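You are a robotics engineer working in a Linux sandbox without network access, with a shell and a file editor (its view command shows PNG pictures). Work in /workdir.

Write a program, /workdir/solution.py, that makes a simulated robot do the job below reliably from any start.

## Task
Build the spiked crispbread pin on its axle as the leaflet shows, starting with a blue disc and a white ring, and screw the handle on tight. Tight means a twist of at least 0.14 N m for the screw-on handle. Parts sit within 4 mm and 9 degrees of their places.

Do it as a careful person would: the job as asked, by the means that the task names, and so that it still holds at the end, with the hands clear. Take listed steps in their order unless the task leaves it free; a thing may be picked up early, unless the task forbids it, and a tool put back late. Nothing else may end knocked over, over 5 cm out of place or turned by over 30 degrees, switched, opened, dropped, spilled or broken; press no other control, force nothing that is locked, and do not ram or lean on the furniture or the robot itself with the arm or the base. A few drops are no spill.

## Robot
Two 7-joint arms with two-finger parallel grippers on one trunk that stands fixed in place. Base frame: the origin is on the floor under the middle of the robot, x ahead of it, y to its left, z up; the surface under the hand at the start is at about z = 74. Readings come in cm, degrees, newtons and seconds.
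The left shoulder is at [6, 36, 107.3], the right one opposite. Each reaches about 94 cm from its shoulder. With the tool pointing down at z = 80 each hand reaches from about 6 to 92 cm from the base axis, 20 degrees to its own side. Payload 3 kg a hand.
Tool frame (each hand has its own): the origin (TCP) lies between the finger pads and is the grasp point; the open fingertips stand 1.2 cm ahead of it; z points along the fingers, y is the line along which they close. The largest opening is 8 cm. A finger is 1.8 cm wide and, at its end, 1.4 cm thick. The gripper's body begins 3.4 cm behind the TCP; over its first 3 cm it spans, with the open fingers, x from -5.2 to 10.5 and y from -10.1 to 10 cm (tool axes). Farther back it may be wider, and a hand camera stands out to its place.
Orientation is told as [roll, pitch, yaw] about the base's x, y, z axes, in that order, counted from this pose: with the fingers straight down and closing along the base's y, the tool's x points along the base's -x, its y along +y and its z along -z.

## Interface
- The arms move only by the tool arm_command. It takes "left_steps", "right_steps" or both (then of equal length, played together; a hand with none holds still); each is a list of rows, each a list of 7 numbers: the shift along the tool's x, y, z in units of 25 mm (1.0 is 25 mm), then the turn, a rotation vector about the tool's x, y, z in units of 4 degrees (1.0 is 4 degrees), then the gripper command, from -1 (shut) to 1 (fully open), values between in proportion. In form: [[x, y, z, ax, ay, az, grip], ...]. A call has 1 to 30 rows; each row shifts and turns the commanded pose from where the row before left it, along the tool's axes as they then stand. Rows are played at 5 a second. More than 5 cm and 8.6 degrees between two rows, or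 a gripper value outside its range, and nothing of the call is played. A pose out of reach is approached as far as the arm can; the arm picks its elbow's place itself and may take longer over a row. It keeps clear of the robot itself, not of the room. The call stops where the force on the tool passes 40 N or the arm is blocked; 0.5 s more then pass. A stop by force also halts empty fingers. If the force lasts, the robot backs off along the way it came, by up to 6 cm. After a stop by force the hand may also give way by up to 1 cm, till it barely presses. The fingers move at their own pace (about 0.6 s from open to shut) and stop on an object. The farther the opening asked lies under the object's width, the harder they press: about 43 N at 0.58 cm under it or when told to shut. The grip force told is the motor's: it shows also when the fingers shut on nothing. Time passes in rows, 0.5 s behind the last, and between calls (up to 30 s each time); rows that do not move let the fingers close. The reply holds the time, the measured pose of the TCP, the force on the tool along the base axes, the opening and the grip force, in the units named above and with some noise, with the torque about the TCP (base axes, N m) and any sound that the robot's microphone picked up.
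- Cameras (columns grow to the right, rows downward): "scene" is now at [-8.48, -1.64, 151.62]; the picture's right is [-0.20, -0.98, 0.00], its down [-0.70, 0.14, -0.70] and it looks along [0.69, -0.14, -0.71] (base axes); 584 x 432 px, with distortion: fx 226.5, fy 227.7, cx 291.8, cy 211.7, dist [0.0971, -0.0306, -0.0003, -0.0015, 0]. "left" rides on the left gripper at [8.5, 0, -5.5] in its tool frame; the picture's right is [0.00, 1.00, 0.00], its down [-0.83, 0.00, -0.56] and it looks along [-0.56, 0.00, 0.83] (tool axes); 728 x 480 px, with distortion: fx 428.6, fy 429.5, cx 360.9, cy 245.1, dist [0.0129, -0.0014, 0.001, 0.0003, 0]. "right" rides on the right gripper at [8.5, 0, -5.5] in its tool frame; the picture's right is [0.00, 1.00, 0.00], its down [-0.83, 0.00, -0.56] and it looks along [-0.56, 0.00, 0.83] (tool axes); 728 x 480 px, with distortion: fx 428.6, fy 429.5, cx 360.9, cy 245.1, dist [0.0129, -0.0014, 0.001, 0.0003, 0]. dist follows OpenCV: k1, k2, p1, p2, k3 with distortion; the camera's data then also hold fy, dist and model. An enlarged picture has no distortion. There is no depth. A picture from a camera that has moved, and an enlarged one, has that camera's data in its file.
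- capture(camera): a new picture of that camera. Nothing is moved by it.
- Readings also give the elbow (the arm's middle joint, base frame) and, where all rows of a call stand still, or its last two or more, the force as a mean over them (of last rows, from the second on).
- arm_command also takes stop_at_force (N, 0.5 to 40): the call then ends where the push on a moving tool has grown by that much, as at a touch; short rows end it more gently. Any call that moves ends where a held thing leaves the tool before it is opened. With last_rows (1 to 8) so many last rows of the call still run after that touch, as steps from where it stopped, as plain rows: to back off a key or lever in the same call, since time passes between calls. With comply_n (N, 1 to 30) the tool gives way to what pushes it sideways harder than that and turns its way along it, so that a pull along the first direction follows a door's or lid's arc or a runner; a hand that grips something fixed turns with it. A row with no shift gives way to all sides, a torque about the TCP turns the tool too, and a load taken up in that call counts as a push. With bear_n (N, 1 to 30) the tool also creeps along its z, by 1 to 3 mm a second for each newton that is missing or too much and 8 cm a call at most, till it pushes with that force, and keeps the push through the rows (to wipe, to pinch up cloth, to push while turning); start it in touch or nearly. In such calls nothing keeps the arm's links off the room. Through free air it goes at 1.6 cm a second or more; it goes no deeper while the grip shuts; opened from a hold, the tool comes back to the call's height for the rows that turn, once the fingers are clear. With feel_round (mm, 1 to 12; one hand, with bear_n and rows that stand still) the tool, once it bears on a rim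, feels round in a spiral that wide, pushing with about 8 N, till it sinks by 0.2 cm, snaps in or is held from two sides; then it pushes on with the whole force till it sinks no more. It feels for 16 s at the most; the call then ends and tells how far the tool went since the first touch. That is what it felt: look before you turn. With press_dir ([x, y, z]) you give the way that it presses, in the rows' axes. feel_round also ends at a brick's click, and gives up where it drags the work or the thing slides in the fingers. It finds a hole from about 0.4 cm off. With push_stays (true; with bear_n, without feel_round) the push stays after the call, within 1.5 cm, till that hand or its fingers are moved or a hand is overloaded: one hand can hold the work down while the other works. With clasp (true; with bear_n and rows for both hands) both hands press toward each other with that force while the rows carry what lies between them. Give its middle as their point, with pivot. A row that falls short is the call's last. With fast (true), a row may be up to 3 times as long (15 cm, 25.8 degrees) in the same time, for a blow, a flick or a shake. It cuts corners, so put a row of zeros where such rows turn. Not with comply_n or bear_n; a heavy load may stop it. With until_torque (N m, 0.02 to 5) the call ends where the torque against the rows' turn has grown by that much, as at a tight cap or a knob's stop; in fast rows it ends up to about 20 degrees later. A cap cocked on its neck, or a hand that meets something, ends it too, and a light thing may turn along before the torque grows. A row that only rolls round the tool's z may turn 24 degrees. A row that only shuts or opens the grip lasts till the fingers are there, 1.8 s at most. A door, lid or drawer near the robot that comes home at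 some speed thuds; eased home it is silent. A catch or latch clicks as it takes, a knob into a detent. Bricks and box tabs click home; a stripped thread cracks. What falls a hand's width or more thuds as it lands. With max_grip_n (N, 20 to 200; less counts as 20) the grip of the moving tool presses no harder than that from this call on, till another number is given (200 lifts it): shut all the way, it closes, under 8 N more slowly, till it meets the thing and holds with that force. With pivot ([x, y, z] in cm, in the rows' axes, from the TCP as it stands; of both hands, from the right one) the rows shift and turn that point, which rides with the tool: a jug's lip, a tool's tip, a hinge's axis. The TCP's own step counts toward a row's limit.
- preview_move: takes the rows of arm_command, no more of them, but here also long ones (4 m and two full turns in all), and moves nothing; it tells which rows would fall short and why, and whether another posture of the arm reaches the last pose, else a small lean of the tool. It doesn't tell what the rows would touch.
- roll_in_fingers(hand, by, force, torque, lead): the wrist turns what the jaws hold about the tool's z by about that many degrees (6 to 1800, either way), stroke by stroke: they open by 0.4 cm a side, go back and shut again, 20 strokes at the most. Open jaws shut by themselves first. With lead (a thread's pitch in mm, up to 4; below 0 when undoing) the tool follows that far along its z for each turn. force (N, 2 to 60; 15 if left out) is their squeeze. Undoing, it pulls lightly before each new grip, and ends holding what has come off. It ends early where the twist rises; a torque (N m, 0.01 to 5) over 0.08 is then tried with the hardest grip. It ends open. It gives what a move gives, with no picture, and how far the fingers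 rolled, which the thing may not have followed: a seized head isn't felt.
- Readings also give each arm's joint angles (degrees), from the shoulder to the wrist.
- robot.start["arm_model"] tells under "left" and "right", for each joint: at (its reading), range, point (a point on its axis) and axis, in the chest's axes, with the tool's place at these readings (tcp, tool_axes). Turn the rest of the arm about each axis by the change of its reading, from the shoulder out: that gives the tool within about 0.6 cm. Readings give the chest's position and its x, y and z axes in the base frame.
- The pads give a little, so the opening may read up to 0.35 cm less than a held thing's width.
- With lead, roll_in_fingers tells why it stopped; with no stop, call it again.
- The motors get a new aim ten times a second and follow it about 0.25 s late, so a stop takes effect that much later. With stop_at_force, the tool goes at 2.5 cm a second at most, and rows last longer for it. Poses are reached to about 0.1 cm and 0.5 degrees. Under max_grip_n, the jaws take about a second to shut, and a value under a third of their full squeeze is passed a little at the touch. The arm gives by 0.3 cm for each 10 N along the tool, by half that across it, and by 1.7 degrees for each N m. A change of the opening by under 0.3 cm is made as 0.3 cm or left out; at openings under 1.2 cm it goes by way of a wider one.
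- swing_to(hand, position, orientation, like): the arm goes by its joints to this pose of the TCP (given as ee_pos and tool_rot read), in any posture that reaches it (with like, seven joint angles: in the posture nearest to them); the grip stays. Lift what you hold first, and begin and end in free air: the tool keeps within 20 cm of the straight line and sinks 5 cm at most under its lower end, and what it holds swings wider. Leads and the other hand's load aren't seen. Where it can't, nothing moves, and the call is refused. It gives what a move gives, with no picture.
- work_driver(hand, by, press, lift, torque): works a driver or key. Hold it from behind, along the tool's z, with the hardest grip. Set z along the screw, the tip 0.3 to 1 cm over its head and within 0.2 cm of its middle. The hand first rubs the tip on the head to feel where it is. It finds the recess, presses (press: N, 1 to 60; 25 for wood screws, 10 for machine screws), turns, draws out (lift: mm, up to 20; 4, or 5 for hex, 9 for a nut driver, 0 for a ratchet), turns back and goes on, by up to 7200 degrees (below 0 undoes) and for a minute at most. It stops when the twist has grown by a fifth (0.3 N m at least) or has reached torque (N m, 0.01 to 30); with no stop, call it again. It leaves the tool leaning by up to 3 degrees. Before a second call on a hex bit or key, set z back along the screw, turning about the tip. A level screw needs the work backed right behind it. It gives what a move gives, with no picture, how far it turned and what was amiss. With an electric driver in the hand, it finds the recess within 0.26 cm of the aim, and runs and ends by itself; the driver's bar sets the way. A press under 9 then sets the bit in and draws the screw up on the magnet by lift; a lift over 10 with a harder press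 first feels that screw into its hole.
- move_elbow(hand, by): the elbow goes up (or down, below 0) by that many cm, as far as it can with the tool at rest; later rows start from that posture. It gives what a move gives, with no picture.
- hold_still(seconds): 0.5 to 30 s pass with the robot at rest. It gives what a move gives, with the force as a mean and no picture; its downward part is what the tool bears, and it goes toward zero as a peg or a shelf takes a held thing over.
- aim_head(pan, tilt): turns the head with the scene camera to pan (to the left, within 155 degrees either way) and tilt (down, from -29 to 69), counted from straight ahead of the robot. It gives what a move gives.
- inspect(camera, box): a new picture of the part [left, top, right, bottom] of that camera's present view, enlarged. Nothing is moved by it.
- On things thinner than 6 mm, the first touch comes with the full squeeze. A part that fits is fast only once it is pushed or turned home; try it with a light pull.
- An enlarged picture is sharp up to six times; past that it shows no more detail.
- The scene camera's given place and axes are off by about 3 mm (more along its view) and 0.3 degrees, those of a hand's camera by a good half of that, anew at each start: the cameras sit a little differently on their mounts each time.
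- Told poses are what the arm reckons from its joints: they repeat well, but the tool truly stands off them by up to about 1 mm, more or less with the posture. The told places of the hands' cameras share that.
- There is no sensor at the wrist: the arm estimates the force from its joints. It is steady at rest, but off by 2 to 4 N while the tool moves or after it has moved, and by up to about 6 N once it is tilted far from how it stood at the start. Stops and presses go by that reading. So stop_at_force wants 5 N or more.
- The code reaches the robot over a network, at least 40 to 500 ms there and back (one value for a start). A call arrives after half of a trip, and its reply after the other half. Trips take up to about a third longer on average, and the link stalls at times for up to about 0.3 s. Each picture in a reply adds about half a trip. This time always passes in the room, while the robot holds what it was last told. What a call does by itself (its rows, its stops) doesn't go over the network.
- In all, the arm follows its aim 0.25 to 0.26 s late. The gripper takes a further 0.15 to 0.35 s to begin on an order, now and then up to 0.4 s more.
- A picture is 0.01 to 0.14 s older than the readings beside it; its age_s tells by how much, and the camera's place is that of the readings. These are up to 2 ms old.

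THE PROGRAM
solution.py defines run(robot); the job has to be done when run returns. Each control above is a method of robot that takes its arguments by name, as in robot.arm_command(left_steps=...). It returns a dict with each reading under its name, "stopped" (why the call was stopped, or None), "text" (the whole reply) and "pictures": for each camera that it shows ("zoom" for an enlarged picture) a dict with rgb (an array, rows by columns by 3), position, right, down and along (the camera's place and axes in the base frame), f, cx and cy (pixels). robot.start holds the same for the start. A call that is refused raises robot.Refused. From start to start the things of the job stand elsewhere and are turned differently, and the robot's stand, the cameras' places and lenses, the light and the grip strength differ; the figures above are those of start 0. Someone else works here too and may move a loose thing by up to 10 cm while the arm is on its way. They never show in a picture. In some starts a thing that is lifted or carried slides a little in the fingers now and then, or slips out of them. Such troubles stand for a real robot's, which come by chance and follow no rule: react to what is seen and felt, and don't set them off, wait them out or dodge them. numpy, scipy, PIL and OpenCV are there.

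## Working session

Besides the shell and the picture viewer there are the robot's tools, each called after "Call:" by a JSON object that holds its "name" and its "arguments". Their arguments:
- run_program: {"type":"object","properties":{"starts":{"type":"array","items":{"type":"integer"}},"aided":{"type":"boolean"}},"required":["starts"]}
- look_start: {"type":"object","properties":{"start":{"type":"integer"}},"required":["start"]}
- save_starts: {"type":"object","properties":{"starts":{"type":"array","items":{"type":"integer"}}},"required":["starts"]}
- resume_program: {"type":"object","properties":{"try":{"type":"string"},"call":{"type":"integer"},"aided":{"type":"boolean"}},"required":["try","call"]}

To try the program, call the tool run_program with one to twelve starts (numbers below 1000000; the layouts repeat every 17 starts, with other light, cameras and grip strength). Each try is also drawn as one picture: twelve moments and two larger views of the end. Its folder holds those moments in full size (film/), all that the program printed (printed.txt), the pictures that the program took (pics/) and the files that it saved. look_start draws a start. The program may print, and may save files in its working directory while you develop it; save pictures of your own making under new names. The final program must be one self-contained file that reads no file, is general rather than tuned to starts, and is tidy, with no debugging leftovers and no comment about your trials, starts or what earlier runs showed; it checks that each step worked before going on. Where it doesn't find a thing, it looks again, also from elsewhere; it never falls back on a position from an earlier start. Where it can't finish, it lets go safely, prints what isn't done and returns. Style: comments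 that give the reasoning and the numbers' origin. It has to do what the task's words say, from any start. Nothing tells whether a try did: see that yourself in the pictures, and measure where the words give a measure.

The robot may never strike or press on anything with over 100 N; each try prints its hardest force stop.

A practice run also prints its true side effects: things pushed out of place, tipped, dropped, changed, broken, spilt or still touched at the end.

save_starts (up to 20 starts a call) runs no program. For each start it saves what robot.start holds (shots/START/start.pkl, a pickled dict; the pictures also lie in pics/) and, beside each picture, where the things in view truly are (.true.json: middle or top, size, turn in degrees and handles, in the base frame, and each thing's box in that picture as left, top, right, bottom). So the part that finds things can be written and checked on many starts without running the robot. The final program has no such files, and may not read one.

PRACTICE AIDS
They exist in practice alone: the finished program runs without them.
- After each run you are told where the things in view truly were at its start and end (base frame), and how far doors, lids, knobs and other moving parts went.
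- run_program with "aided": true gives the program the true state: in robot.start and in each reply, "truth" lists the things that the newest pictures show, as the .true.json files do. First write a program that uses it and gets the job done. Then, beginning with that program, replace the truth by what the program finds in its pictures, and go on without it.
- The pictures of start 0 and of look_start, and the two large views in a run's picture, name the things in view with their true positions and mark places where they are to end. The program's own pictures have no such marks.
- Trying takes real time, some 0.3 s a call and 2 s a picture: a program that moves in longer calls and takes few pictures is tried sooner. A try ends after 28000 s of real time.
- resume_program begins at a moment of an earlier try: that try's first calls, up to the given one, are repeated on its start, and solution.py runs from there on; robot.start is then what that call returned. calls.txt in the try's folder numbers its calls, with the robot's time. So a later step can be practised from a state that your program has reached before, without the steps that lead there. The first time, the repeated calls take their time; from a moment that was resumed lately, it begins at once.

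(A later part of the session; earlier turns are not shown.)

```bash
cd /workdir && sed -n 561,1120p solution.py
```

```text
    # The patch was drawn at the flat parts' height; the handle's middle is higher on that line of sight.
    lying, standing = (view.at_height(middle, TABLE + z) for z in (1.5, HANDLE_LENGTH / 2))
    ways = [lying_handle(lying, heading + end, roll) for end in (0, 180) for roll in (0, 90)]
    ways += [level(*standing, heading + yaw) for yaw in (0, 60, 120)]
    worth = np.where(colours(view.rgb)["wood"], 1, -1) * (view.hidden() == 0)
    results = []
    for way in ways:
        pose = slide_onto(view, worth, way, heading)
        pose, _ = fit([view], SHAPES["handle"], pose, [0.5, 0.5, 0.05, 0, 0, 20], 0.5)
        lean = 0 if is_standing(pose) else 2
        pose, quality = fit([view], SHAPES["handle"], pose, [0.5, 0.5, 0.1, lean, lean, 20])
        results.append((pose, quality, brown_match(view, pose)))
    pose, quality, _ = max(results, key=lambda result: result[1] + 2 * result[2])
    return pose, quality * is_in_full_view(view, "handle", pose, least=0.6)


def find_parts(view, known=()):
    """The loose parts that the view shows on the table."""
    plan = Plan(view, TABLE + 0.7)
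    found = []
    for kind in ("disc", "spacer"):
        radius, mask = RADIUS[kind], plan.colours[kind]
        score = plan.over_band(mask, 1.0, radius) - plan.over_band(mask, radius + 0.1, radius + 0.8)
        for place in plan.peaks(score, 0.4):
            guess = level(*plan.points[place][:2], TABLE + THICK[kind] / 2)
            found.append((kind, *or_leaning(view, kind, *fit([view], SHAPES[kind], guess, on_table(kind), 0.5))))

    # White differs too little from the table's sheen, so rings are found by their twelve spikes.
    logs = np.log(plan.rgb)
    for kind, image in zip(RINGS, (logs.mean(2), logs @ [-1, 2, -1])):      # brightness, greenness
        spikes = plan.over_band(image, 2.25, 2.8, waves=12)
        spread = plan.over_band(image ** 2, 2.25, 2.8) - plan.over_band(image, 2.25, 2.8) ** 2
        score = abs(spikes) / np.sqrt(spread + 0.002) * (plan.over_band(plan.colours[kind], 1, 1.9) > 0.7)
        for place in plan.peaks(score, 0.2):
            yaw = np.degrees(np.angle(spikes[place])) / 12 - FIRST_SPIKE[kind]
            guesses = [level(*plan.points[place][:2], TABLE + 0.55, yaw + half) for half in (0, 15)]
            pose, quality = or_leaning(view, kind, *best_fit(view, SHAPES[kind], guesses, on_table(kind), keep=1))
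            found.append((kind, turn_to_hole(view, pose), quality))

    # These searches miss some parts that lean or are half hidden: known ones are tried where they lay.
    for part in known:
        kind, pose = part.kind, part.pose
        if kind != "handle" and all(length(pose.p - other.p) > 1 for _, other, _ in found):
            found.append((kind, *or_leaning(view, kind, *fit([view], SHAPES[kind], pose, on_table(kind)))))

    found += [("handle", *find_handle(view, patch)) for patch, area in plan.wood_patches() if 7 < area < 45]
    parts = []
    for kind, pose, quality in sorted(found, key=lambda result: -result[2]):
        alone = all(length(pose.p - part.pose.p) > 2.5 for part in parts)
        if quality > GOOD_FIT and alone and has_colour(view, kind, pose):
            parts.append(Part(kind, pose, length(pose.p - view.camera.p)))
    return parts


def find_stand(view):
    """The stand's pose on the table and how well it fits; None if no block is in view."""
    results = []
    for patch, area in Plan(view, TABLE + BLOCK[2]).wood_patches():
        if 25 < area < 130:
            guesses = [level(*(patch.mean(0)[:2] + shift), TABLE)
                       for shift in zip(*grid(*[np.arange(-3.5, 3.6, 0.35)] * 2))]
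            results.append(best_fit(view, STAND, guesses, [1, 1, 0, 0, 0, 3], 0.5, keep=5))
    return max(results, key=lambda result: result[1], default=None)


def leaflet_face(across, up):
    """A point of the leaflet's face in its frame, whose origin is the middle of its foot."""
    return np.stack([LEAFLET_LEAN * up, across, up], -1)


def find_leaflet(views, stand):
    """Where the bright sheet begins: along its foot and up the lower parts of its sides."""
    half = LEAFLET_WIDTH / 2
    along, up = np.linspace(-half + 1, half - 1, 21), np.linspace(1, 8, 8)
    rim = np.vstack([leaflet_face(along, 0 * along)] + [leaflet_face(0 * up + side, up) for side in (-half, half)])
    inward = np.vstack([leaflet_face(0 * along, 1 + 0 * along), np.tile(Y, (8, 1)), np.tile(-Y, (8, 1))])
    best = np.array([stand.p[0] + 23, stand.p[1], 0])
    for spans, counts in (((14, 24, 12), (41, 49, 13)), ((1, 1.5, 2), (11, 11, 9))):
        tries = best + np.stack(grid(*[np.linspace(-s, s, n) for s, n in zip(spans, counts)]), 1)
        axes, feet = turn(Z, tries[:, 2]), np.column_stack([tries[:, :2], np.full(len(tries), TABLE)])
        total, seen_count = 0, 0
        for view in views:
            bright, seen = [], True
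            for depth in (0.3, 1.2, 2.0, -0.4, -1.2, -2.0):
                pixels = view.project(feet[:, None] + (rim + depth * inward) @ axes.transpose(0, 2, 1))
                bright.append(np.log(view.sample(pixels).max(2)))
                seen = seen & ((pixels > 0) & (pixels < view.size)).all(2)
            step = np.minimum(bright[0], np.max(bright[1:3], 0)) - np.max(bright[3:], 0)
            total, seen_count = total + (np.clip(step / 0.2, 0, 1) * seen).sum(1), seen_count + seen.sum(1)
        best = tries[total.argmax()]
    return level(*best[:2], TABLE, best[2]), total.max() / max(seen_count[total.argmax()], 1)


def stand_solids(stand, stack_top):
    solids = [cuboid(*zip(-BLOCK * [1, 1, 0] - 0.3, BLOCK + 0.3)), puck(0.9, 0, STUD_TOP + 0.3),
              puck(3.2, COLLAR_TOP - 0.5, stack_top - TABLE + 0.3)]
    return [stand(solid) for solid in solids]


def leaflet_solid(leaflet):
    return leaflet(leaflet_face(*grid([-LEAFLET_WIDTH / 2, LEAFLET_WIDTH / 2], [-0.3, 12])))

# ---------------------------------------------------------------- the arms and the room

# The arm as spheres, checked against pictures of it. The wrist's: (toward the robot's
# middle, back along the forearm, radius). The others: (x, y, z in the tool frame, radius),
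# a finger's y counted from its pad.
WRIST_SPHERES = [(-1, 0, 5), (2.5, 0, 5.3), (5.5, 0, 5.3), (8.3, 0, 5.2), (9, 6, 4.2),
                 (9, 10, 3.7), (8, 14, 3.7), (5, 18, 5), (0, 22, 6), (0, 28, 6)]
HAND_SPHERES = ([(0, 0, -back, 4.7) for back in (12, 15, 18, 21, 24)]
                + [(0, y, z, r) for y in np.linspace(-8.3, 8.3, 9) for z, r in ((-5.6, 2.4), (-8.6, 2.8))]
                + [(-3.8, 0, -5.9, 2.1), (-3.8, 0, -7.6, 2.1), (9.2, 0, -6.4, 1.8), (6.5, 0, -7.8, 1.2),
                   (0, 7.2, -12.5, 3.2), (0, -7.2, -12.5, 3.2)])
FINGER_SPHERES = ([(x, 0.7, z, 0.75) for x in (-0.3, 0.3) for z in (0.45, -0.4)]
                  + [(0, 1.6, -1.8, 1.1), (0, 2, -3, 1.1)])
BODY = np.s_[..., :len(WRIST_SPHERES) + len(HAND_SPHERES)]
SWIVELS = (0, 25, -25, 50)      # third joint: swings the elbow, and the thick wrist with it

FINGER_TIP = 1.2                # ahead of the TCP
TRAVEL = TABLE + 31             # TCP height of swings: what it holds stays over the stud
ACROSS = -20                    # a hand's y toward its own side: the other arm is parked beyond that
HOVER = 7.0                     # there the camera's axis meets the tool's
HANDLE_DEPTH = 1.1              # TCP over an upright handle's middle: its top ends 1 cm short of the palm
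LONGEST_LEG = 7.0               # of a drag: the fingertip slips by up to a tenth, and mustn't wedge in a hole
LEAST_ROOM, FAIR_ROOM, ROOMY = 0.5, 1.2, 3.0    # clearance that will just do, will do, is plenty


class Arm:
    """Kinematics of one arm. Every method takes a whole batch of postures."""

    def __init__(self, name, start):
        model = start["arm_model"][name]
        chest = Pose(np.array(start["chest position"]), np.array(start["chest axes"]).T)
        self.side = 1 if name == "left" else -1
        self.zero, self.limits = np.array(model["at"]), np.array(model["range"])
        self.points, self.axes = chest(np.array(model["point"])), np.array(model["axis"]) @ chest.R.T
        self.axes /= length(self.axes)[:, None]
        axes = Rotation.from_matrix(np.array(model["tool_axes"]).T).as_matrix()
        self.tool = chest @ Pose(np.array(model["tcp"]), axes)
        self.shoulder = self.points[0]

    def forward(self, q):
        """TCP, tool axes, and a point on and the direction of each joint's axis."""
        R, shift = np.tile(np.eye(3), (len(q), 1, 1)), np.zeros((len(q), 3))
        points, axes = [], []
        for i in range(7):
            points.append(R @ self.points[i] + shift)
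            axes.append(R @ self.axes[i])
            R = R @ turn(self.axes[i], q[:, i] - self.zero[i])
            shift = points[-1] - R @ self.points[i]
        return R @ self.tool.p + shift, R @ self.tool.R, np.stack(points, 1), np.stack(axes, 1)

    def solve(self, p, R, q, rounds=4, free=np.ones(7)):
        """The postures nearest to q that reach the poses, and which of them the joints allow."""
        for _ in range(rounds):
            tcp, axes, points, lines = self.forward(q)
            twist = Rotation.from_matrix(R @ axes.transpose(0, 2, 1)).as_rotvec()
            error = np.hstack([(p - tcp) / 100, 0.3 * twist])
            effect = np.concatenate([np.cross(lines, tcp[:, None] - points) / 100, 0.3 * lines], 2) * free[:, None]
            damped = effect.transpose(0, 2, 1) @ effect + 1e-5 * np.eye(6)
            step = np.degrees(times(effect, np.linalg.solve(damped, error[..., None])[..., 0]))
            q = q + step / np.maximum(1, abs(step).max(1, keepdims=True) / 25)
            q[:, 3] = np.maximum(q[:, 3], 30)       # the elbow is straight at about 27 degrees
        allowed = ((q > self.limits[:, 0] + 6) & (q < self.limits[:, 1] - 6)).all(1) & (q[:, 3] > 36)
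        return q, allowed & (length(error) < 1e-3)

    def posture(self, p, R, swivel):
        """Elbow-up postures for the poses, with the third joint at swivel."""
        q = np.tile([0, 35.0, 0, 85, 0, 60, 0], (len(p), 1))
        heading = -self.side * azimuth(p - self.shoulder)
        yaw = azimuth(R[:, :, 1]) - 90
        middle = self.limits[6].mean()
        q[:, 0], q[:, 2] = heading - 0.7 * swivel, swivel
        q[:, 6] = middle + wrap(heading + self.side * yaw - middle, 360)
        free = np.array([1, 1, 0, 1, 1, 1, 1])
        q, _ = self.solve(p, R, q, 11, free)
        q[:, 6] = middle + wrap(q[:, 6] - middle, 360)
        q, allowed = self.solve(p, R, q, 2, free)
        return q, allowed & (self.side * p[:, 1] > ACROSS)

    def spheres(self, q, width):
        tcp, axes, points, lines = self.forward(q)
        wrist, inward = points[:, 5], -self.side * lines[:, 5]
        back = lines[:, 4] * np.sign((lines[:, 4] * (points[:, 3] - wrist)).sum(1))[:, None]
        on_wrist = np.stack([wrist + a * inward + b * back for a, b, _ in WRIST_SPHERES], 1)
        on_tool = np.array(HAND_SPHERES + [(x, way * (width / 2 + y), z, r)
                                           for way in (-1, 1) for x, y, z, r in FINGER_SPHERES])
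        centres = np.concatenate([on_wrist, tcp[:, None] + on_tool[:, :3] @ axes.transpose(0, 2, 1)], 1)
        return centres, np.append([r for _, _, r in WRIST_SPHERES], on_tool[:, 3])


def outside(*gaps):
    """Signed distance to a solid, from the signed distances to its pairs of faces."""
    gaps = np.stack(gaps, -1)
    return length(np.maximum(gaps, 0)) + np.minimum(gaps.max(-1), 0)


def footprint(kind, pose):
    """Middles of the upright cylinders of RADIUS[kind] that cover a part, and its top."""
    if kind == "handle":
        return pose(np.outer([-3, -1, 1, 2.5], Z)), pose.p[2] + 1.6 + 2 * abs(pose.R[2, 2])
    return pose.p[None], pose.p[2] + THICK[kind] / 2


class Room:
    """What is known of the things on the table."""

    def __init__(self):
        self.stand = self.leaflet = None
        self.stack_top = TABLE + COLLAR_TOP
        self.parts = []
        self.failed = []        # tool poses at which a step went wrong

    def setbacks(self, p, R):
        """How often a step went wrong at about these tool poses: within 4 cm and 25 degrees."""
        count = np.zeros(len(p))
        for pose in self.failed:
            cosine = ((R * pose.R).sum((1, 2)) - 1) / 2
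            count += (length(p - pose.p) < 4) & (cosine > np.cos(np.radians(25)))
        return count

    def to_fixtures(self, points):
        """Distance to the stand with what is on it, and to the leaflet."""
        x, y, z = np.moveaxis(self.stand.inverse()(points), -1, 0)
        r, top = np.hypot(x, y), self.stack_top - TABLE
        gaps = [outside(abs(x) - a, abs(y) - b, z - c) for a, b, c in (BLOCK, TABS)]
        gaps += [outside(r - 0.7, z - STUD_TOP), outside(r - 1.6, z - COLLAR_TOP),
                 outside(r - 2.9, z - top, COLLAR_TOP - z) + 99 * (top < COLLAR_TOP + 0.1)]
        x, y, z = np.moveaxis(self.leaflet.inverse()(points), -1, 0)
        gaps.append(outside((LEAFLET_LEAN * z - x) / np.hypot(1, LEAFLET_LEAN),
                            abs(y) - LEAFLET_WIDTH / 2, z - LEAFLET_HEIGHT))
        return np.min(gaps, 0)

    def to_parts(self, points, but):
        gap = np.full(points.shape[:-1], 99.0)
        for part in self.parts:
            if part is not but:
                middles, top = footprint(part.kind, part.pose)
                for middle in middles:
                    gap = np.minimum(gap, outside(length((points - middle)[..., :2]) - RADIUS[part.kind],
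                                                  points[..., 2] - top))
        return gap

    def clearance(self, arm, q, width, but=None):
        """Room round each posture. Loose parts are light and seen closely, so their gap counts double."""
        centres, radii = arm.spheres(q, width)
        gap = np.minimum(self.to_fixtures(centres) - radii, 2 * (self.to_parts(centres, but) - radii))
        over_table = (centres[..., 2] - radii)[BODY].min(1) > TABLE + 0.5
        return np.where(over_table, np.minimum(gap.min(1), ROOMY), -1)

    def is_blocked(self, hand, goal, but):
        """Whether the hand, going on to this pose, would meet a loose part."""
        q, _ = hand.arm.solve(goal.p[None], goal.R[None], hand.q[None], rounds=6)
        centres, radii = hand.arm.spheres(q, hand.width)
        return (self.to_parts(centres, but) < radii).any()

    def rate(self, arm, p, R, width, but):
        """Tries each tool pose with each swivel: pose index, posture and clearance of those that reach."""
        hopeful = (length((p - arm.shoulder)[:, :2]) < 94) & (self.setbacks(p, R) < 3)
        index, swivel = grid(np.flatnonzero(hopeful), SWIVELS)
        if not len(index):
            return index, np.zeros((0, 7)), np.zeros(0)
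        q, allowed = arm.posture(p[index], R[index], swivel)
        room = np.where(allowed, self.clearance(arm, q, width, but), -1)
        return index[room > LEAST_ROOM], q[room > LEAST_ROOM], room[room > LEAST_ROOM]
< truncated lines 266-271 >
...nspace(0, 1, int(length(shift).max() / 2.5) + 2)[1:]:
            q, allowed = arm.solve(p + share * shift, R, q)
            room = np.minimum(room, np.where(allowed, self.clearance(arm, q, width, but), -1))
        return q, room

    def way_up(self, arm, q, width, but):
        """Leaves the table straight up, and beyond HOVER may slant toward a reach of 60 cm: far out
        the reach is shorter up there, and near the shoulder the upper arm would twist right round.
        Returns the postures at the top and the clearance."""
        q, low_room = self.follow(arm, q, HOVER * Z, width, but)
        p = arm.forward(q)[0]
        outward = (p - arm.shoulder) * [1, 1, 0]
        reach = length(outward)
        rise = np.outer(np.maximum(TRAVEL - p[:, 2], 0), Z)
        slant = rise + outward * (np.maximum(60 - reach, -6) / reach)[:, None]
        straight, room = self.follow(arm, q, rise, width, but)
        slanted, other_room = self.follow(arm, q, slant, width, but)
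        # What the hand holds stands up to 5.5 cm off the TCP.
        load_room = self.to_fixtures(p + np.linspace(0, 1, 12)[:, None, None] * slant).min(0) - 5.5
        better = np.where(reach < 54, np.minimum(other_room, load_room) > ROOMY - 0.1, other_room > room + 0.2)
        room = np.where(better, other_room, room)
        return np.where(better[:, None], slanted, straight), np.minimum(low_room, room)

    def swing_room(self, arm, q_from, q_to, width):
        """Clearance of a swing that turns all joints evenly, for the arm and what it may hold."""
        q = np.linspace(q_from, q_to, 25)
        held = arm.forward(q)[0] - 3 * Z
        return min(self.clearance(arm, q, width).min(), self.to_fixtures(held).min() - 3)

    def hide_fixtures(self, view):
        return view.without(stand_solids(self.stand, self.stack_top) + [leaflet_solid(self.leaflet)])

    def note(self, view):
        """Takes over the parts that the view shows and forgets those that it should show but doesn't."""
        view = self.hide_fixtures(view)
        seen = []
        for new in find_parts(view, self.parts):
            known = [part for part in self.parts if length(part.pose.p - new.pose.p) < 2.5]
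            same = next((part for part in known if part.kind == new.kind), None)
            if same and (new.distance < same.distance + 10 or length(same.pose.p - new.pose.p) > 0.8):
                same.pose, same.distance = new.pose, new.distance
            seen.append(same or new)
            self.parts = [part for part in self.parts if part not in known] + seen[-1:]
        self.parts = [part for part in self.parts if part in seen
                      or not view.shows(circle(RADIUS[part.kind], 0) + part.pose.p).all()]
        return seen

# ---------------------------------------------------------------- planning


@dataclass
class Way:
    """How a hand gets down to a pose: it swings to the entry posture, then moves straight."""
    hand: "Hand"
    goal: Pose
    entry: np.ndarray
    room: float
    merit: float
    shift: np.ndarray = None    # of a drag


def strain(q):
    """Cost of a posture, in cm of clearance: a swivelled elbow, a nearly straight or folded one,
    or a straight wrist, where its two rolling joints line up and spin."""
    elbow = np.clip((50 - q[:, 3]) / 30, 0, 1) + np.clip((q[:, 3] - 145) / 10, 0, 1)
    return abs(q[:, 2]) / 100 + elbow + np.clip((18 - abs(q[:, 5])) / 12, 0, 1.5)


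def find_way(room, hands, p, R, cost, width, but=None):
    """The best way to one of the tool poses, or None."""
    ways, cost = [], cost + room.setbacks(p, R)
    for hand in hands:
        index, q, gap = room.rate(hand.arm, p, R, width, but)
        price = cost[index] + strain(q) + length(p[index] - hand.arm.shoulder) / 100
        best = np.argsort(price - gap)[:24]
        if len(best):
            entry, up_gap = room.way_up(hand.arm, q[best], width, but)
            for i, top, least in zip(best, entry, np.minimum(gap[best], up_gap)):
                if least > LEAST_ROOM:
                    ways.append(Way(hand, Pose(p[index[i]], R[index[i]]), top, least, least - price[i]))
    return max(ways, key=lambda way: way.merit, default=None)


def opening(kind):
    """Wide enough for a part seen 3 mm wrong, narrow enough to get between its neighbours."""
    return 4.6 if kind == "handle" else 2 * RADIUS[kind] + 1.2


def tip_drop(tilt):
    """How far the fingertips' rounded corners (0.65 cm from their middle) reach under the TCP."""
    return 0.95 * np.cos(np.radians(tilt)) + 0.65 * abs(np.sin(np.radians(tilt))) + 0.25


def grasps(kind, pose, only_to_move=False):
    """Tool poses (points, axes, cost) from which the part can go on to the axle."""
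    if kind != "handle":
        # A ring is held by two spikes on each pad, so the jaws close midway between spikes.
        yaw = np.arange(0, 360, 30) + azimuth(pose.R[:, 0]) + FIRST_SPIKE.get(kind, 0) + 15
        if kind not in RINGS:
            yaw = np.arange(0, 360, 15)
        p = np.tile([*pose.p[:2], TABLE + FINGER_TIP + 0.1], (len(yaw), 1))
        return p, tool_axes(yaw), abs(wrap(yaw, 360)) / 400
    if is_standing(pose):
        yaw = azimuth(pose.R[:, 0]) + np.array([0, 180])
        return np.tile(pose(HANDLE_DEPTH * Z), (2, 1)), tool_axes(yaw), abs(wrap(yaw, 360)) / 400
    # Taken at 45 degrees near its top, the handle stands upright with the tool at -45 degrees;
    # the hand's body and its camera then clear the table by about 1 cm. On its broad side it
    # dips by 7 degrees instead of 2, and the two poses share the difference.
    dip = np.degrees(-pose.R[2, 2])
    end, tilt, along = grid([0], [44 + np.clip(dip, 2, 7) / 2], [2.0])
    if only_to_move:
        end, tilt, along = grid([0, 180], [0, -15, 15, 30, 42], [0, -1.5, 1.5, 2.5])
    p = pose(np.outer(along, Z))
    p[:, 2] = np.maximum(p[:, 2], TABLE + tip_drop(tilt) + 0.2)
    return p, tool_axes(azimuth(pose.R[:, 2]) + end, tilt), abs(tilt) / 100 + abs(along) / 10


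def ease_of_grasp(room, hands, kind, poses, but):
    """For each pose that the part might lie in, the clearance of its best grasp."""
    sets = [grasps(kind, pose) for pose in poses]
    owner = np.concatenate([np.full(len(p), i) for i, (p, _, _) in enumerate(sets)])
    p, R = (np.concatenate([one[k] for one in sets]) for k in (0, 1))
    ease = np.full(len(poses), -1.0)
    for hand in hands:
        index, q, gap = room.rate(hand.arm, p, R, opening(kind), but)
        np.maximum.at(ease, owner[index], gap - strain(q))
    return ease


def free_spots(room, hands, but, count=8):
    """Places on the table that all these hands reach easily, with the most room round them."""
    x, y = grid(np.arange(42, 76, 2), np.arange(-44, 45, 2))
    spots = np.stack([x, y, np.full(len(x), TABLE + 0.5)], 1)
    for hand in hands:
        # Nearer than 50 cm an arm folds so far that its elbow swings out; beyond 74 it can't rise straight.
        reach = length((spots - hand.arm.shoulder)[:, :2])
        spots = spots[(reach > 50) & (reach < 74) & (hand.arm.side * spots[:, 1] > ACROSS + 3)]
    gap = np.minimum(np.minimum(room.to_parts(spots, but), room.to_fixtures(spots) - 6), 13)
    merit = gap - length(spots - [52, 0, TABLE]) / 20
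    chosen = []
    for i in np.argsort(-merit):
        if gap[i] > 4.5 and len(chosen) < count and all(length(spots[i] - spot) > 7 for spot in chosen):
            chosen.append(spots[i])
    return chosen


def drag_contacts(part):
    """Tool poses (points, axes, cost) that set one open finger on top of the part, and where on it."""
    yaw, tilt, finger = grid(np.arange(0, 360, 15), [0, -15, 15, 30, 42, 50], [-1, 1])
    # Rolled by 7 degrees, the idle finger passes 1.1 cm higher, over the other parts.
    R = tool_axes(yaw, tilt) @ turn(X, 7 * finger)
    corner = np.stack([-0.75 * np.sign(tilt), 5.2 * finger, np.full(len(yaw), 1.1)], 1)
    top = part.pose.p + THICK.get(part.kind, HANDLE_BROAD) / 2 * Z
    # Between the hole and the rim of even the smallest part.
    offsets = np.zeros((1, 3)) if part.kind == "handle" else circle(1.3, 0, 8)[:-1]
    index, spot = grid(np.arange(len(yaw)), np.arange(len(offsets)))
    return (top - times(R, corner))[index] + offsets[spot], R[index], abs(tilt[index]) / 80, offsets[spot]


def find_drag(room, goal_room, hands, part):
    """The first leg of the best straight drag to where the part can be grasped in goal_room, or None."""
    if part.kind == "handle" and is_standing(part.pose):
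        return None
    heading, far = grid(np.arange(0, 360, 15), [4, 7, 10, 13, 17, 21])
    shifts = far[:, None] * turn(Z, heading)[:, :, 0]
    path = footprint(part.kind, part.pose)[0] + np.linspace(0.1, 1, 19)[:, None, None, None] * shifts[:, None]
    path[..., 2] = TABLE + 0.4
    to_fixtures = room.to_fixtures(path).min((0, 2)) - RADIUS[part.kind]
    to_parts = room.to_parts(path - 0.3 * Z, part).min((0, 2)) - RADIUS[part.kind]
    # Brushing another loose part aside does no harm, but is a last resort.
    cost = far / 15 + np.clip(0.5 - to_parts, 0, None) * 2
    if part.kind == "handle":
        cost += length(np.cross(shifts, part.pose.R[:, 2])) / far       # sideways it may roll over
    ease = ease_of_grasp(goal_room, hands, part.kind, [part.pose + shift for shift in shifts], part)
    # A drag that doesn't get there by itself must at least bring the part nearer to such a place.
    goals = np.vstack([shifts[ease > 1], (free_spots(room, hands, part, 1) or [room.stand.p]) - part.pose.p])
    left = length(shifts[:, None] - goals).min(1)
    cost += np.where(ease > 1, (ROOMY - ease) / 2, 2 + left / 4)
    possible = (to_fixtures > 0.3) & (to_parts > -1.2) & (left < length(goals).min() - 2)
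    useful = sorted(np.flatnonzero(possible), key=lambda i: cost[i])[:16]
    p, R, contact_cost, offsets = drag_contacts(part)
    contact_cost = contact_cost + room.setbacks(p, R)
    ways = []
    for hand in hands:
        index, q, gap = room.rate(hand.arm, p, R, 8, part)
        price = contact_cost[index] + strain(q)
        best = np.argsort(price - gap)[:150]
        if not len(best) or not useful:
            continue
        entry, up_gap = room.way_up(hand.arm, q[best], 8, part)
        for i in useful:
            leg = shifts[i] * min(1, LONGEST_LEG / far[i])
            end, leg_gap = room.follow(hand.arm, q[best], leg, 8, part)
            onward = [room.follow(hand.arm, end, move, 8, part)[1] for move in (HOVER * Z, shifts[i] - leg)]
            least = np.min([gap[best], up_gap, leg_gap, *onward], 0)
            # The fingertip slips forward, so on the leading side it would soon drop off the edge.
            leading = 0.4 * offsets[index[best]] @ shifts[i] / far[i]
            merit = np.where(least > LEAST_ROOM, least - price[best] - leading - cost[i], -np.inf)
            k = merit.argmax()
            if least[k] > LEAST_ROOM:
                goal = Pose(p[index[best[k]]], R[index[best[k]]])
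                ways.append(Way(hand, goal, entry[k], least[k], merit[k], leg))
    return max(ways, key=lambda way: way.merit, default=None)

# ---------------------------------------------------------------- moving a hand


class Trouble(Exception):
    """A step didn't work; it may be tried again."""


class GiveUp(Exception):
    """The job can't go on."""


# Places to look from: x, y to the hand's own side, tilt. From 34 cm over the table the first
# two, with both hands, show all of the work area; the others show it from other sides.
LOOKOUTS = [(44, 25, 28), (60, 21, 0), (50, 45, 15), (68, 35, 0), (50, 0, 15), (66, 5, 0)]
LOOKOUT_HEIGHT = TABLE + 34
PARKING = (42, 45)

TOUCH = 7       # N: the force estimate is off by up to 4 N while the tool moves
GRIP = 35       # N: firm on the rigid parts
SCREW_GRIP = 20     # N: on flats 1.5 cm wide the jaws are prised open from 0.3 N m on, which spares the thread
PRISE = 0.026       # cm that they then open for each degree: the flats' width times a degree
TIGHT = 0.23        # N m: the 0.14 asked for, plus three times the error of a measured twist


class Hand:
    """One arm with its gripper and camera, and its latest readings."""

    def __init__(self, robot, name):
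        self.robot, self.name = robot, name
        self.arm = Arm(name, robot.start)
        self.read(robot.start)
        self.told_mount = self.arm.tool.inverse() @ camera_pose(robot.start["pictures"][name])
        self.mount = self.told_mount
        self.calibrated = False
        self.grip = 1.0
        self.parked = False
        self.entry = self.pose      # where its way down began
        self.load = None            # the part in its fingers, with the pose that it lay in
        self.held = None            # that part's pose in the tool frame
        self.axle = None            # the stand as this arm sees it, if it reaches over it

    def read(self, reply):
        angles = Rotation.from_euler("xyz", reply[f"{self.name}_tool_rot"], degrees=True)
        self.pose = Pose(np.array(reply[f"{self.name}_ee_pos"]), angles.as_matrix() @ FINGERS_DOWN)
        self.q = np.array(reply[f"{self.name}_joint angles"])
        self.width = reply[f"{self.name}_gripper_width"]
        return reply

    def look(self):
        picture = self.robot.capture(camera=self.name)["pictures"][self.name]
        if not self.calibrated and self.width > 7.5:
            mount, quality = true_mount(View(picture, self.told_mount, self.told_mount, self.width))
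            if quality > 0.9:
                self.mount, self.calibrated = mount, True
        return View(picture, self.told_mount, self.mount, self.width)

    def play(self, rows, **options):
        """Plays the rows, 30 to a call; returns why they were stopped, or None."""
        for first in range(0, len(rows), 30):
            steps = [[float(value) for value in row] for row in rows[first:first + 30]]
            stopped = self.read(self.robot.arm_command(**{f"{self.name}_steps": steps}, **options))["stopped"]
            if stopped:
                return stopped
        return None

    def rows(self, poses, step):
        rows, last = [], self.pose
        for pose in poses:
            twist = last.turn_to(pose)
            count = int(max(length(pose.p - last.p) / step, length(twist) / 7)) + 1
            for i in range(count):
                shift = (pose.p - last.p) @ last.toward(pose, i / count).R
                rows.append([*shift / count / 2.5, *twist / count / 4, self.grip])
            last = pose
        return rows

    def move(self, *poses, step=2.0):
        """Through free air. At 2 cm a row even a blow on the stand stays near 50 N."""
        stopped = self.play(self.rows(poses, step))
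        if stopped or length(self.pose.p - poses[-1].p) > 1:
            raise Trouble(f"the {self.name} hand didn't get through: {stopped or 'out of reach'}")

    def place(self, pose):
        """Like move, but also takes out what the joints' friction leaves over."""
        for _ in range(3):
            self.move(pose, step=1.0)
```

```bash
cd /workdir && sed -n 1121,1708p solution.py
```

```text
            if length(self.pose.p - pose.p) < 0.07 and length(self.pose.turn_to(pose)) < 0.6:
                return

    def feel(self, pose, step=0.15):
        """Goes toward the pose and ends at a touch; returns whether there was one.
        The stop comes a good row late, and against the table a folded arm builds up 10 N in 1 mm."""
        return bool(self.play(self.rows([pose], step), stop_at_force=TOUCH))

    def torque(self):
        """About the vertical, against a clockwise turn. One reading scatters by 0.05 N m."""
        replies = [self.read(self.robot.hold_still(seconds=0.5)) for _ in range(5)]
        return np.mean([reply[f"{self.name}_wrist_torque"][2] for reply in replies])

    def roll(self, degrees, **options):
        """Turns clockwise at up to 30 degrees a second, so that a stop comes only 8 degrees late."""
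        count = int(np.ceil(degrees / 6))
        return self.play([[0, 0, 0, 0, 0, degrees / count / 4, self.grip]] * count, **options)

    def holds(self, kind):
        """Whether the jaws stand at the part's width; the pads give by up to 0.35 cm."""
        if kind == "handle":
            return HANDLE_FLATS - 0.4 < self.width < HANDLE_BROAD + 0.3
        return -0.6 < self.width - 2 * RADIUS[kind] < 0.1       # between two spikes a ring is 0.2 narrower

    def open(self, width):
        self.load = None
        self.grip = min(width / 4 - 1, 1.0)
        self.play([[0] * 6 + [self.grip]])

    def shut(self, force):
        self.grip = -1.0
        self.play([[0] * 6 + [self.grip]], max_grip_n=force)

    def swing(self, q):
        """Goes to the posture by its joints; returns False where the robot finds no way."""
        p, R = (value[0] for value in self.arm.forward(q[None])[:2])
        if abs(q - self.q).max() > 1:
            angles = Rotation.from_matrix(R @ FINGERS_DOWN).as_euler("xyz", degrees=True)
            try:
                stopped = self.read(self.robot.swing_to(hand=self.name, position=p.tolist(),
                                                        orientation=angles.tolist(), like=q.tolist()))["stopped"]
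            except self.robot.Refused:
                return False
            if stopped or length(self.pose.p - p) > 2:
                self.entry = self.pose
                raise Trouble(f"the {self.name} arm's swing failed: {stopped or 'it fell short'}")
        self.entry = Pose(p, R)
        return True

    def swing_round(self, q, direct=True):
        """Like swing, by way of a high place in front where the direct way is tight or refused."""
        if direct and self.swing(q):
            return
        for x, y in ((48, 25), (58, 40), (60, 15), (50, 45)):
            if self.swing(self.posture(x, self.arm.side * y, LOOKOUT_HEIGHT + 4)) and self.swing(q):
                return
        raise Trouble(f"the {self.name} arm finds no way")

    def posture(self, x, y, z, yaw=0.0, tilt=0.0):
        """The plain posture for this place of the TCP, or None where it is out of reach."""
        q, allowed = self.arm.posture(np.array([[x, y, z]], float), tool_axes(yaw, tilt)[None], np.zeros(1))
        return q[0] if allowed[0] else None

    def rise(self):
        """Straight up from the table, then on to where the way down began."""
        if self.pose.p[2] < self.entry.p[2] - 1:
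            lift = min(HOVER, self.entry.p[2] - self.pose.p[2])
            self.move(self.pose + lift * Z, Pose(self.entry.p, self.pose.R), step=2.5)

# ---------------------------------------------------------------- the work

TRIES = 8


class Job:
    def __init__(self, robot):
        self.hands = [Hand(robot, name) for name in ("left", "right")]
        self.room = Room()
        self.stacked = 0
        self.handle_on = False
        self.twist = self.handle_yaw = 0.0

    # ---- getting about

    def builders(self):
        return [hand for hand in self.hands if hand.axle]

    def park(self, hand):
        if not hand.parked:
            hand.rise()
            hand.swing_round(hand.posture(PARKING[0], hand.arm.side * PARKING[1], LOOKOUT_HEIGHT))
            hand.parked = True

    def swing(self, hand, q):
        """Swings one arm, with the other parked."""
        for other in self.hands:
            if other is not hand:
                self.park(other)
        hand.rise()
        hand.parked = False
        hand.swing_round(q, direct=self.room.swing_room(hand.arm, hand.q, q, hand.width) > 2)

    def go_down(self, way):
        """Takes the way as far as HOVER over its goal."""
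        self.swing(way.hand, way.entry)
        way.hand.move(way.goal + HOVER * Z)

    # ---- looking round

    def survey(self):
        """Finds the stand, the leaflet and the loose parts."""
        views = []
        for number, (x, y, tilt) in enumerate(LOOKOUTS):
            for hand in sorted(self.hands, key=lambda hand: hand.arm.side * hand.pose.p[1]):
                hand.parked = False
                hand.swing_round(hand.posture(x, hand.arm.side * y, LOOKOUT_HEIGHT, tilt=tilt))
                views.append(hand.look())
                if y < 20:      # there the two hands would meet
                    self.park(hand)
            if number == 0:
                continue
            stand, quality = max(filter(None, map(find_stand, views)), key=lambda found: found[1], default=(None, 0))
            if quality > 0.7 and all(hand.calibrated for hand in self.hands):
                leaflet, quality = find_leaflet(views, stand)
                if quality > 0.5:
                    break
        else:
            raise GiveUp("the stand and the leaflet were not found")
        self.room.stand, self.room.leaflet = stand, leaflet
        for view in views:
            self.room.note(view)

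    def over_axle(self, hand, yaw=0.0):
        return hand.posture(*self.room.stand.p[:2], TRAVEL, yaw)

    def measure_axle(self):
        """Each arm that reaches well over the axle sees it for itself: its own error of 1 mm then cancels."""
        for hand in self.hands:
            q = self.over_axle(hand)
            if q is None or q[3] < 45:
                continue
            for yaw in (0, -45 * hand.arm.side):
                self.swing(hand, self.over_axle(hand, yaw))
                view = hand.look()
                self.room.note(view)
                pose, quality = fit([view], STAND, self.room.stand, [0.5, 0.5, 0.05, 0, 0, 2], 0.5)
                if quality > 0.7:
                    hand.axle = pose
                    break
        if not self.builders():
            raise GiveUp("no hand reaches over the axle")
        self.room.stand = self.builders()[0].axle

    def loose(self, kind):
        """The loose parts of this kind; looks from more and more places while some are missing."""
        def known():
            return [part for part in self.room.parts if part.kind == kind]

        needed = (ORDER[self.stacked:] + ["handle"]).count(kind)
        hands = sorted(self.hands, key=lambda hand: hand.parked)
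        for places in (LOOKOUTS[:2], LOOKOUTS[2:]):
            for hand, (x, y, tilt) in itertools.product(hands, places):
                if len(known()) < needed:
                    hand.open(8)
                    self.swing(hand, hand.posture(x, hand.arm.side * y, LOOKOUT_HEIGHT, tilt=tilt))
                    self.room.note(hand.look())
        return known()

    def approach(self, part, way):
        """Goes down to HOVER and looks: the part has to lie within 1.5 cm of where the way was
        planned to, with nothing in the fingers' way. Returns the goal, moved with the part."""
        planned = part.pose.p
        self.go_down(way)
        seen = part in self.room.note(way.hand.look())
        if not seen and part in self.room.parts:
            self.room.parts.remove(part)
        if not seen or length(part.pose.p - planned) > 1.5:
            raise Trouble(f"the {part.kind} is no longer where it was seen")
        goal = way.goal + (part.pose.p - planned) * [1, 1, 0]
        if self.room.is_blocked(way.hand, goal, part):
            raise Trouble(f"another part lies too near the {part.kind}")
        return goal

    # ---- taking and putting down

    def pick(self, part, way, only_to_move=False):
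        """Grips the part and lifts it."""
        hand, kind = way.hand, part.kind

        def grasp():
            options = [Pose(p, R) for p, R, _ in zip(*grasps(kind, part.pose, only_to_move))]
            misses = [length(pose.p - way.goal.p) + length(pose.turn_to(way.goal)) / 10 for pose in options]
            if min(misses) > 2.5:
                raise Trouble(f"the {kind} lies differently than planned")
            return options[np.argmin(misses)]

        hand.grip = opening(kind) / 4 - 1
        self.room.failed.append(way.goal)       # until it has worked
        self.approach(part, way)
        goal = grasp()
        if kind == "handle":
            if hand.feel(goal, step=0.5):
                raise Trouble("the fingers met something beside the handle")
            height = 0.0
        else:
            # The parts are flat: the fingertips find the table and stay 1 mm over it.
            hand.move(goal + 1.7 * Z)
            if not hand.feel(goal + -0.7 * Z) or hand.pose.p[2] > goal.p[2] + 0.35:
                raise Trouble(f"the fingers didn't come down beside the {kind}")
            height = hand.pose.p[2] - TABLE - FINGER_TIP
            hand.place(goal + height * Z)

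        # Someone may have moved the part meanwhile, so it is measured once more between the fingers.
        view = hand.look()
        pose, quality = fit([view], SHAPES[kind], part.pose + height * Z, [0.3, 0.3, 0.04, 0, 0, 3 * has_spin(kind)])
        if quality < 0.4:       # in the hand's shadow a white ring shows only two thirds of its edges
            raise Trouble(f"the {kind} isn't between the fingers")
        part.pose = pose + -height * Z
        goal = grasp() + height * Z
        if length(hand.pose.p - goal.p) > 0.07:
            hand.place(goal)
        hand.shut(GRIP)
        if not hand.holds(kind):
            hand.open(opening(kind))
            raise Trouble(f"the fingers didn't shut on the {kind}")
        hand.load, hand.held = part, hand.pose.inverse() @ pose
        hand.held.p[1] = 0      # the jaws centre it
        self.room.parts.remove(part)
        self.room.failed.pop()
        hand.rise()

    def check_load(self, hand, play_along=0.3):
        """Measures where the part now sits in the fingers; it may have slid on the way."""
        kind, held = hand.load.kind, hand.held
        if not hand.holds(kind):
            raise Trouble(f"the {kind} slipped out of the fingers")
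        view = hand.look().in_tool_frame()
        play = [0.3, 0.1, play_along, 2, 4, 4 * has_spin(kind)]
        best, quality = fit([view], SHAPES[kind], held, play)
        if quality < 0.8:
            for x, z, tilt in zip(*grid([-0.5, 0, 0.5], [0, 1.5 * play_along], [-12, 0, 12])):
                guess = Pose(held.p + [x, 0, z], turn(Y, tilt) @ held.R)
                other, other_quality = fit([view], SHAPES[kind], guess, np.multiply(play, 2), 0.5)
                if other_quality > quality + 0.05:
                    best, quality = other, other_quality
        if quality > GOOD_FIT:
            hand.held = best

    def put_down(self, hand, places):
        """Sets the held part down in the best of these poses."""
        kind = hand.load.kind
        tools = [place @ hand.held.inverse() for place in places]
        way = find_way(self.room, [hand], np.array([tool.p for tool in tools]), np.array([tool.R for tool in tools]),
                       np.arange(len(tools)) / len(tools), opening(kind)) if tools else None
        if not way:
            raise Trouble(f"there is no room to put the {kind} down")
        place = way.goal @ hand.held
        self.go_down(way)
        self.check_load(hand)
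        tool = place @ hand.held.inverse()
        hand.move(tool + 1.5 * Z)
        if not hand.feel(tool + -1.0 * Z):
            raise Trouble(f"the {kind} didn't meet the table")
        hand.open(opening(kind) + 0.6)
        hand.move(hand.pose + HOVER * Z)
        self.room.parts.append(Part(kind, place, np.inf))
        self.room.note(hand.look())

    def drag(self, part, way):
        """Pulls the part over the table under one fingertip: rubber holds it better than the table does."""
        hand, planned = way.hand, part.pose.p
        hand.grip = 1.0
        self.room.failed.append(way.goal)       # until it has worked
        goal = self.approach(part, way)
        hand.move(goal + 1.5 * Z)
        if not hand.feel(goal + -0.5 * Z):
            raise Trouble(f"the fingertip didn't meet the {part.kind}")
        start = hand.pose
        hand.play(hand.rows([start + way.shift], 0.7), bear_n=8, press_dir=(-Z @ start.R).tolist())
        part.pose = part.pose + (hand.pose.p - start.p) * [1, 1, 0]
        hand.move(hand.pose + HOVER * Z)
        self.room.note(hand.look())
        hand.move(goal + HOVER * Z)
        if all(length(other.pose.p - planned) > 1.5 for other in self.room.parts):
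            self.room.failed.pop()

    # ---- bringing parts into the open

    def with_full_stack(self):
        room = copy.copy(self.room)
        room.stack_top = TABLE + COLLAR_TOP + sum(THICK[kind] for kind in ORDER)
        return room

    def way_to(self, part):
        return find_way(self.room, self.builders(), *grasps(part.kind, part.pose), opening(part.kind), part)

    def way_to_carry(self, part, room):
        return find_way(room, self.hands, *grasps(part.kind, part.pose, True), opening(part.kind), part)

    def way_to_shift(self, part):
        """A way to carry the part elsewhere or, where that is tight, to drag it."""
        way = self.way_to_carry(part, self.room)
        if way and way.room > 1.5:
            return way
        drag = find_drag(self.room, self.with_full_stack(), self.hands, part)
        return max(filter(None, (way, drag)), key=lambda option: option.merit, default=None)

    def easy_places(self, hand, pose):
        """Free places for the hand's load to rest like this pose, from which a builder can take it well."""
        spots = free_spots(self.room, [hand] if hand.axle else [hand, self.builders()[0]], None)
        poses = [Pose(np.append(spot[:2], pose.p[2]), turn(Z, yaw) @ pose.R)
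                 for spot in spots for yaw in range(0, 360, 30)]
        ease = ease_of_grasp(self.with_full_stack(), self.builders(), hand.load.kind, poses, None)
        return [pose for pose, value in zip(poses, ease) if value > min(2.2, ease.max() - 0.3)]

    def shift(self, part, way):
        if way.shift is not None:
            self.drag(part, way)
        else:
            self.pick(part, way, only_to_move=True)
            self.put_down(way.hand, self.easy_places(way.hand, part.pose))

    def open_up(self):
        """Parts behind the axle or at the end of the reach are moved now, while the axle is slim."""
        def awkward(part):
            way = self.way_to_carry(part, self.with_full_stack())
            return not way or way.room < FAIR_ROOM

        failures = 0
        for _ in ORDER:
            parts = [part for kind in RADIUS for part in self.loose(kind)]
            best = None
            for part in filter(awkward, sorted(parts, key=lambda part: part.pose.p[0])):
                way = self.way_to_shift(part)
                if way and (not best or way.merit > best[1].merit):
                    best = part, way
                if best and best[1].merit > 0.5:
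                    break
            if not best or failures > 2:
                return
            try:
                self.shift(*best)
            except Trouble as trouble:
                print(f"Trying again: {trouble}.")
                failures += 1
                self.recover()

    def fetch(self, kind):
        """Takes a part of this kind with a hand that reaches the axle; returns that hand.
        Where that would be tight or out of reach, the part is first brought into the open."""
        def best(parts, planner):
            options = [(part, way) for part in parts if (way := planner(part))]
            return max(options, key=lambda option: option[1].merit - 0.3 * option[1].hand.parked,
                       default=(None, None))

        for _ in range(TRIES):
            parts = self.loose(kind)
            if not parts:
                raise GiveUp(f"no loose {kind} is to be seen on the table")
            part, way = best(parts, self.way_to)
            if not way or way.room < FAIR_ROOM:
                other, detour = best(parts, self.way_to_shift)
                if detour and (not way or detour.room > way.room + 0.3):
                    self.shift(other, detour)
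                    continue
            if not way:
                break
            self.pick(part, way)
            return way.hand
        raise GiveUp(f"no {kind} can be reached")

    # ---- stacking

    def on_axle(self, hand, height, symmetry, yaw=0):
        """The tool pose nearest to this yaw that holds the part level on the axle's line."""
        tools = [hand.axle @ level(0, 0, height, spin) @ hand.held.inverse() for spin in range(0, 360, symmetry)]
        return min(tools, key=lambda tool: abs(wrap(tool_yaw(tool) - yaw, 360)))

    def add(self, kind):
        self.open_up()
        hand = self.fetch(kind)
        symmetry = 90 if kind in RINGS else 5
        yaw = tool_yaw(self.on_axle(hand, 0, symmetry))
        seat = self.room.stack_top - TABLE + THICK[kind] / 2
        slipped = False
        try:
            self.swing(hand, self.over_axle(hand, yaw))
            self.thread(hand, kind, seat, lambda height: self.on_axle(hand, height, symmetry, yaw))
        except Trouble:
            if hand.holds(kind):
                raise
            slipped = True      # it may have fallen right onto the axle
        hand.open(opening(kind))
        hand.rise()
        if not self.sees_on_stack(hand, kind, seat):
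            if slipped:
                raise Trouble(f"the {kind} slipped out of the fingers")
            raise GiveUp(f"the {kind} isn't seen in its place on the axle")
        self.stacked += 1
        self.room.stack_top += THICK[kind]

    def thread(self, hand, kind, seat, tool_for):
        """Lowers the held part over the stud and onto the square shaft."""
        # The palm, 3.4 cm behind the TCP, must stay over the stud; from there the part slides home.
        lowest = max(STUD_TOP - 3.3, seat - 0.1)
        for _ in range(3):
            hand.move(tool_for(STUD_TOP + 2))
            self.check_load(hand)
            hand.place(tool_for(STUD_TOP + 1.2))
            hand.feel(tool_for(lowest), step=0.4)
            if hand.holds(kind) and (hand.pose @ hand.held).p[2] - TABLE < lowest + 0.5:
                return
            hand.move(hand.pose + 3 * Z, step=1.0)
        raise Trouble(f"the {kind} doesn't go onto the axle")

    def sees_on_stack(self, hand, kind, height):
        """Whether the part is seen on the axle at this height, from here or from other sides."""
        expected = hand.axle @ level(0, 0, height)
        cover = [] if kind == "handle" else [hand.axle(puck(0.6, height + 1, STUD_TOP))]
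        for yaw in (None, -60 * hand.arm.side, 0, -150 * hand.arm.side):
            if yaw is not None:
                self.swing(hand, self.over_axle(hand, yaw))
            view = hand.look()
            self.room.note(view.without([hand.axle(puck(3.2, height - 4, height + 4))]))
            guess = expected @ level(0, 0, 0, self.handle_yaw) if kind == "handle" else expected
            pose, quality = fit([view.without(cover)], SHAPES[kind], guess, [0.1, 0.1, 0.3, 1, 1, 4 * has_spin(kind)])
            if quality > GOOD_FIT and has_colour(view, kind, pose) and abs(pose.p[2] - expected.p[2]) < 0.4:
                return True
        return False

    # ---- the handle

    def stroke_start(self, hand):
        """The yaw from which a clockwise half turn lies in the middle of the last joint's range."""
        heading = azimuth(hand.axle.p - hand.arm.shoulder)
        return heading + hand.arm.side * hand.arm.limits[6].mean() + 90

    def set_on_stud(self, hand):
        """Lowers the upright handle until the stud is in its hole."""
        def tool_for(gap):
            return self.on_axle(hand, on_tip + gap, 1, self.stroke_start(hand))

        # Seen along its length, the handle's height in the fingers is hard to tell from a
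        # shift sideways. So the ferrule's flat, midway between hole and rim, first feels the stud.
        on_tip = STUD_TOP + HANDLE_LENGTH / 2
        aside = 1.1 * tool_for(0).R[:, 1]
        hand.move(tool_for(2.5) + aside)
        if not hand.feel(tool_for(-1) + aside) or not hand.holds("handle"):
            raise Trouble("the handle didn't meet the stud")
        hand.held.p[2] = hand.pose.p[2] - hand.axle.p[2] - on_tip
        hand.move(hand.pose + 1 * Z, step=1.0)
        self.check_load(hand, play_along=0.02)
        # The hole's chamfer takes up 2 mm; after a miss, try that much to each side.
        for miss in [0 * X, *circle(0.25, 0, 6)[:-1]]:
            hand.place(tool_for(0.4) + miss)
            hand.feel(tool_for(-1.2) + miss)
            if not hand.holds("handle"):
                raise Trouble("the handle slipped out of the fingers")
            if (hand.pose @ hand.held).p[2] - hand.axle.p[2] < on_tip - HANDLE_SINKS / 2:
                return
            hand.move(hand.pose + 0.8 * Z, step=1.0)
        raise Trouble("the handle's hole doesn't find the stud")

    def mount_handle(self):
        """A lying handle is first stood on its ferrule, so that it can be taken from above."""
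        hand = self.fetch("handle")
        if not is_standing(hand.load.pose):
            self.put_down(hand, self.easy_places(hand, level(0, 0, TABLE + HANDLE_LENGTH / 2)))
            hand = self.fetch("handle")
        if not is_standing(hand.load.pose):
            raise Trouble("the handle didn't stay upright")
        self.swing(hand, self.over_axle(hand, self.stroke_start(hand)))
        self.set_on_stud(hand)
        self.handle_on = True
        return hand

    def screw_handle(self, hand):
        """Half turns by the flats. The jaws open wide in between, as the handle is broader than thick."""
        first = self.stroke_start(hand)
        grip_at = hand.axle(Z * (STUD_TOP - HANDLE_SINKS + HANDLE_LENGTH / 2 + HANDLE_DEPTH))
        hand.open(opening("handle"))
        for strokes in range(2 * HANDLE_TURNS + 8):
            hand.place(Pose(grip_at, tool_axes(first)))
            hand.shut(SCREW_GRIP)
            if not hand.holds("handle"):
                raise GiveUp("the handle has left the stud")
            flats = hand.width
            if self.half_turn(hand, first - 180, flats):
                break
            hand.open(opening("handle"))
            hand.move(*(Pose(grip_at, tool_axes(yaw)) for yaw in (first - 90, first)))
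        else:
            raise GiveUp("the handle turns and turns without getting tight")
        if strokes < HANDLE_TURNS:
            raise GiveUp("the handle binds long before its seat")
        # The jaws have slid on round the seated handle: back to its flats, for a clean measure.
        slid = (hand.width - flats) / PRISE
        hand.open(opening("handle"))
        hand.move(hand.pose @ level(0, 0, 0, -slid))
        self.handle_yaw = tool_yaw(hand.pose)
        for _ in range(4):
            self.twist = self.strain_handle(hand)
            if self.twist > TIGHT:
                return
        raise GiveUp("the handle doesn't take the twist")

    def half_turn(self, hand, last, flats):
        """Turns on to this yaw, pushing lightly so that the thread takes; returns whether the handle stopped.
        The torque reading drifts by 0.2 N m as the arm moves, so it is the prised jaws that tell."""
        for _ in range(16):
            to_go = wrap(tool_yaw(hand.pose) - last - 90, 360) + 90
            if to_go < 1:
                break
            if hand.roll(min(to_go, 48), bear_n=5, until_torque=TIGHT):
                hand.roll(6)        # the stop takes the strain off; arm and pads take up 3 degrees
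            if hand.width > flats + 2 * PRISE:
                return True
        return False

    def strain_handle(self, hand):
        """Turns against the seated handle and returns the twist that it bears:
        the torque that goes when the jaws open with the arm at rest."""
        hand.shut(SCREW_GRIP)
        hand.roll(6)
        strained = hand.torque()
        hand.open(opening("handle"))
        return strained - hand.torque()

    # ---- the whole

    def recover(self):
        """After a step that failed: hands up and empty, and a new look at the table."""
        for hand in self.hands:
            if hand.parked:
                continue
            hand.rise()
            if hand.load and hand.holds(hand.load.kind):
                self.put_down(hand, self.easy_places(hand, hand.load.pose) + [hand.load.pose])
                hand.rise()
            hand.open(8)
            if self.room.stand:
                self.room.note(hand.look())

    def persist(self, step, *arguments):
        for attempt in range(TRIES):
            try:
                if attempt:
                    self.recover()
                return step(*arguments)
            except Trouble as trouble:
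                print(f"Trying again: {trouble}.")
        raise GiveUp("a step failed again and again")

    def work(self):
        self.persist(self.survey)
        self.persist(self.measure_axle)
        for kind in ORDER:
            self.persist(self.add, kind)
        hand = self.persist(self.mount_handle)
        self.screw_handle(hand)
        hand.rise()
        if not self.sees_on_stack(hand, "handle", HANDLE_SEAT + HANDLE_LENGTH / 2):
            raise GiveUp("the handle is tight, but isn't seen right down on its seat")

    def withdraw(self):
        """Ends with both hands empty and clear of the work."""
        for hand in self.hands:
            if self.handle_on and not hand.parked:
                hand.open(opening("handle"))
        if any(hand.load for hand in self.hands):
            self.recover()
        for hand in self.hands:
            self.park(hand)


def run(robot):
    job = Job(robot)
    try:
        job.work()
        print(f"Done: {job.stacked} parts are on the axle and the handle took a twist of {job.twist:.2f} N m.")
    except (Trouble, GiveUp) as reason:
        missing = ORDER[job.stacked:] + ["handle"] * (not job.handle_on)
        print(f"Not done: {reason}. Still to go on the axle: {', '.join(missing) or 'nothing'}. "
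              f"The handle is {'' if job.twist > TIGHT else 'not '}screwed tight.")
    try:
        job.persist(job.withdraw)
    except GiveUp:
        print("Not done: the hands could not be emptied and drawn back.")
```

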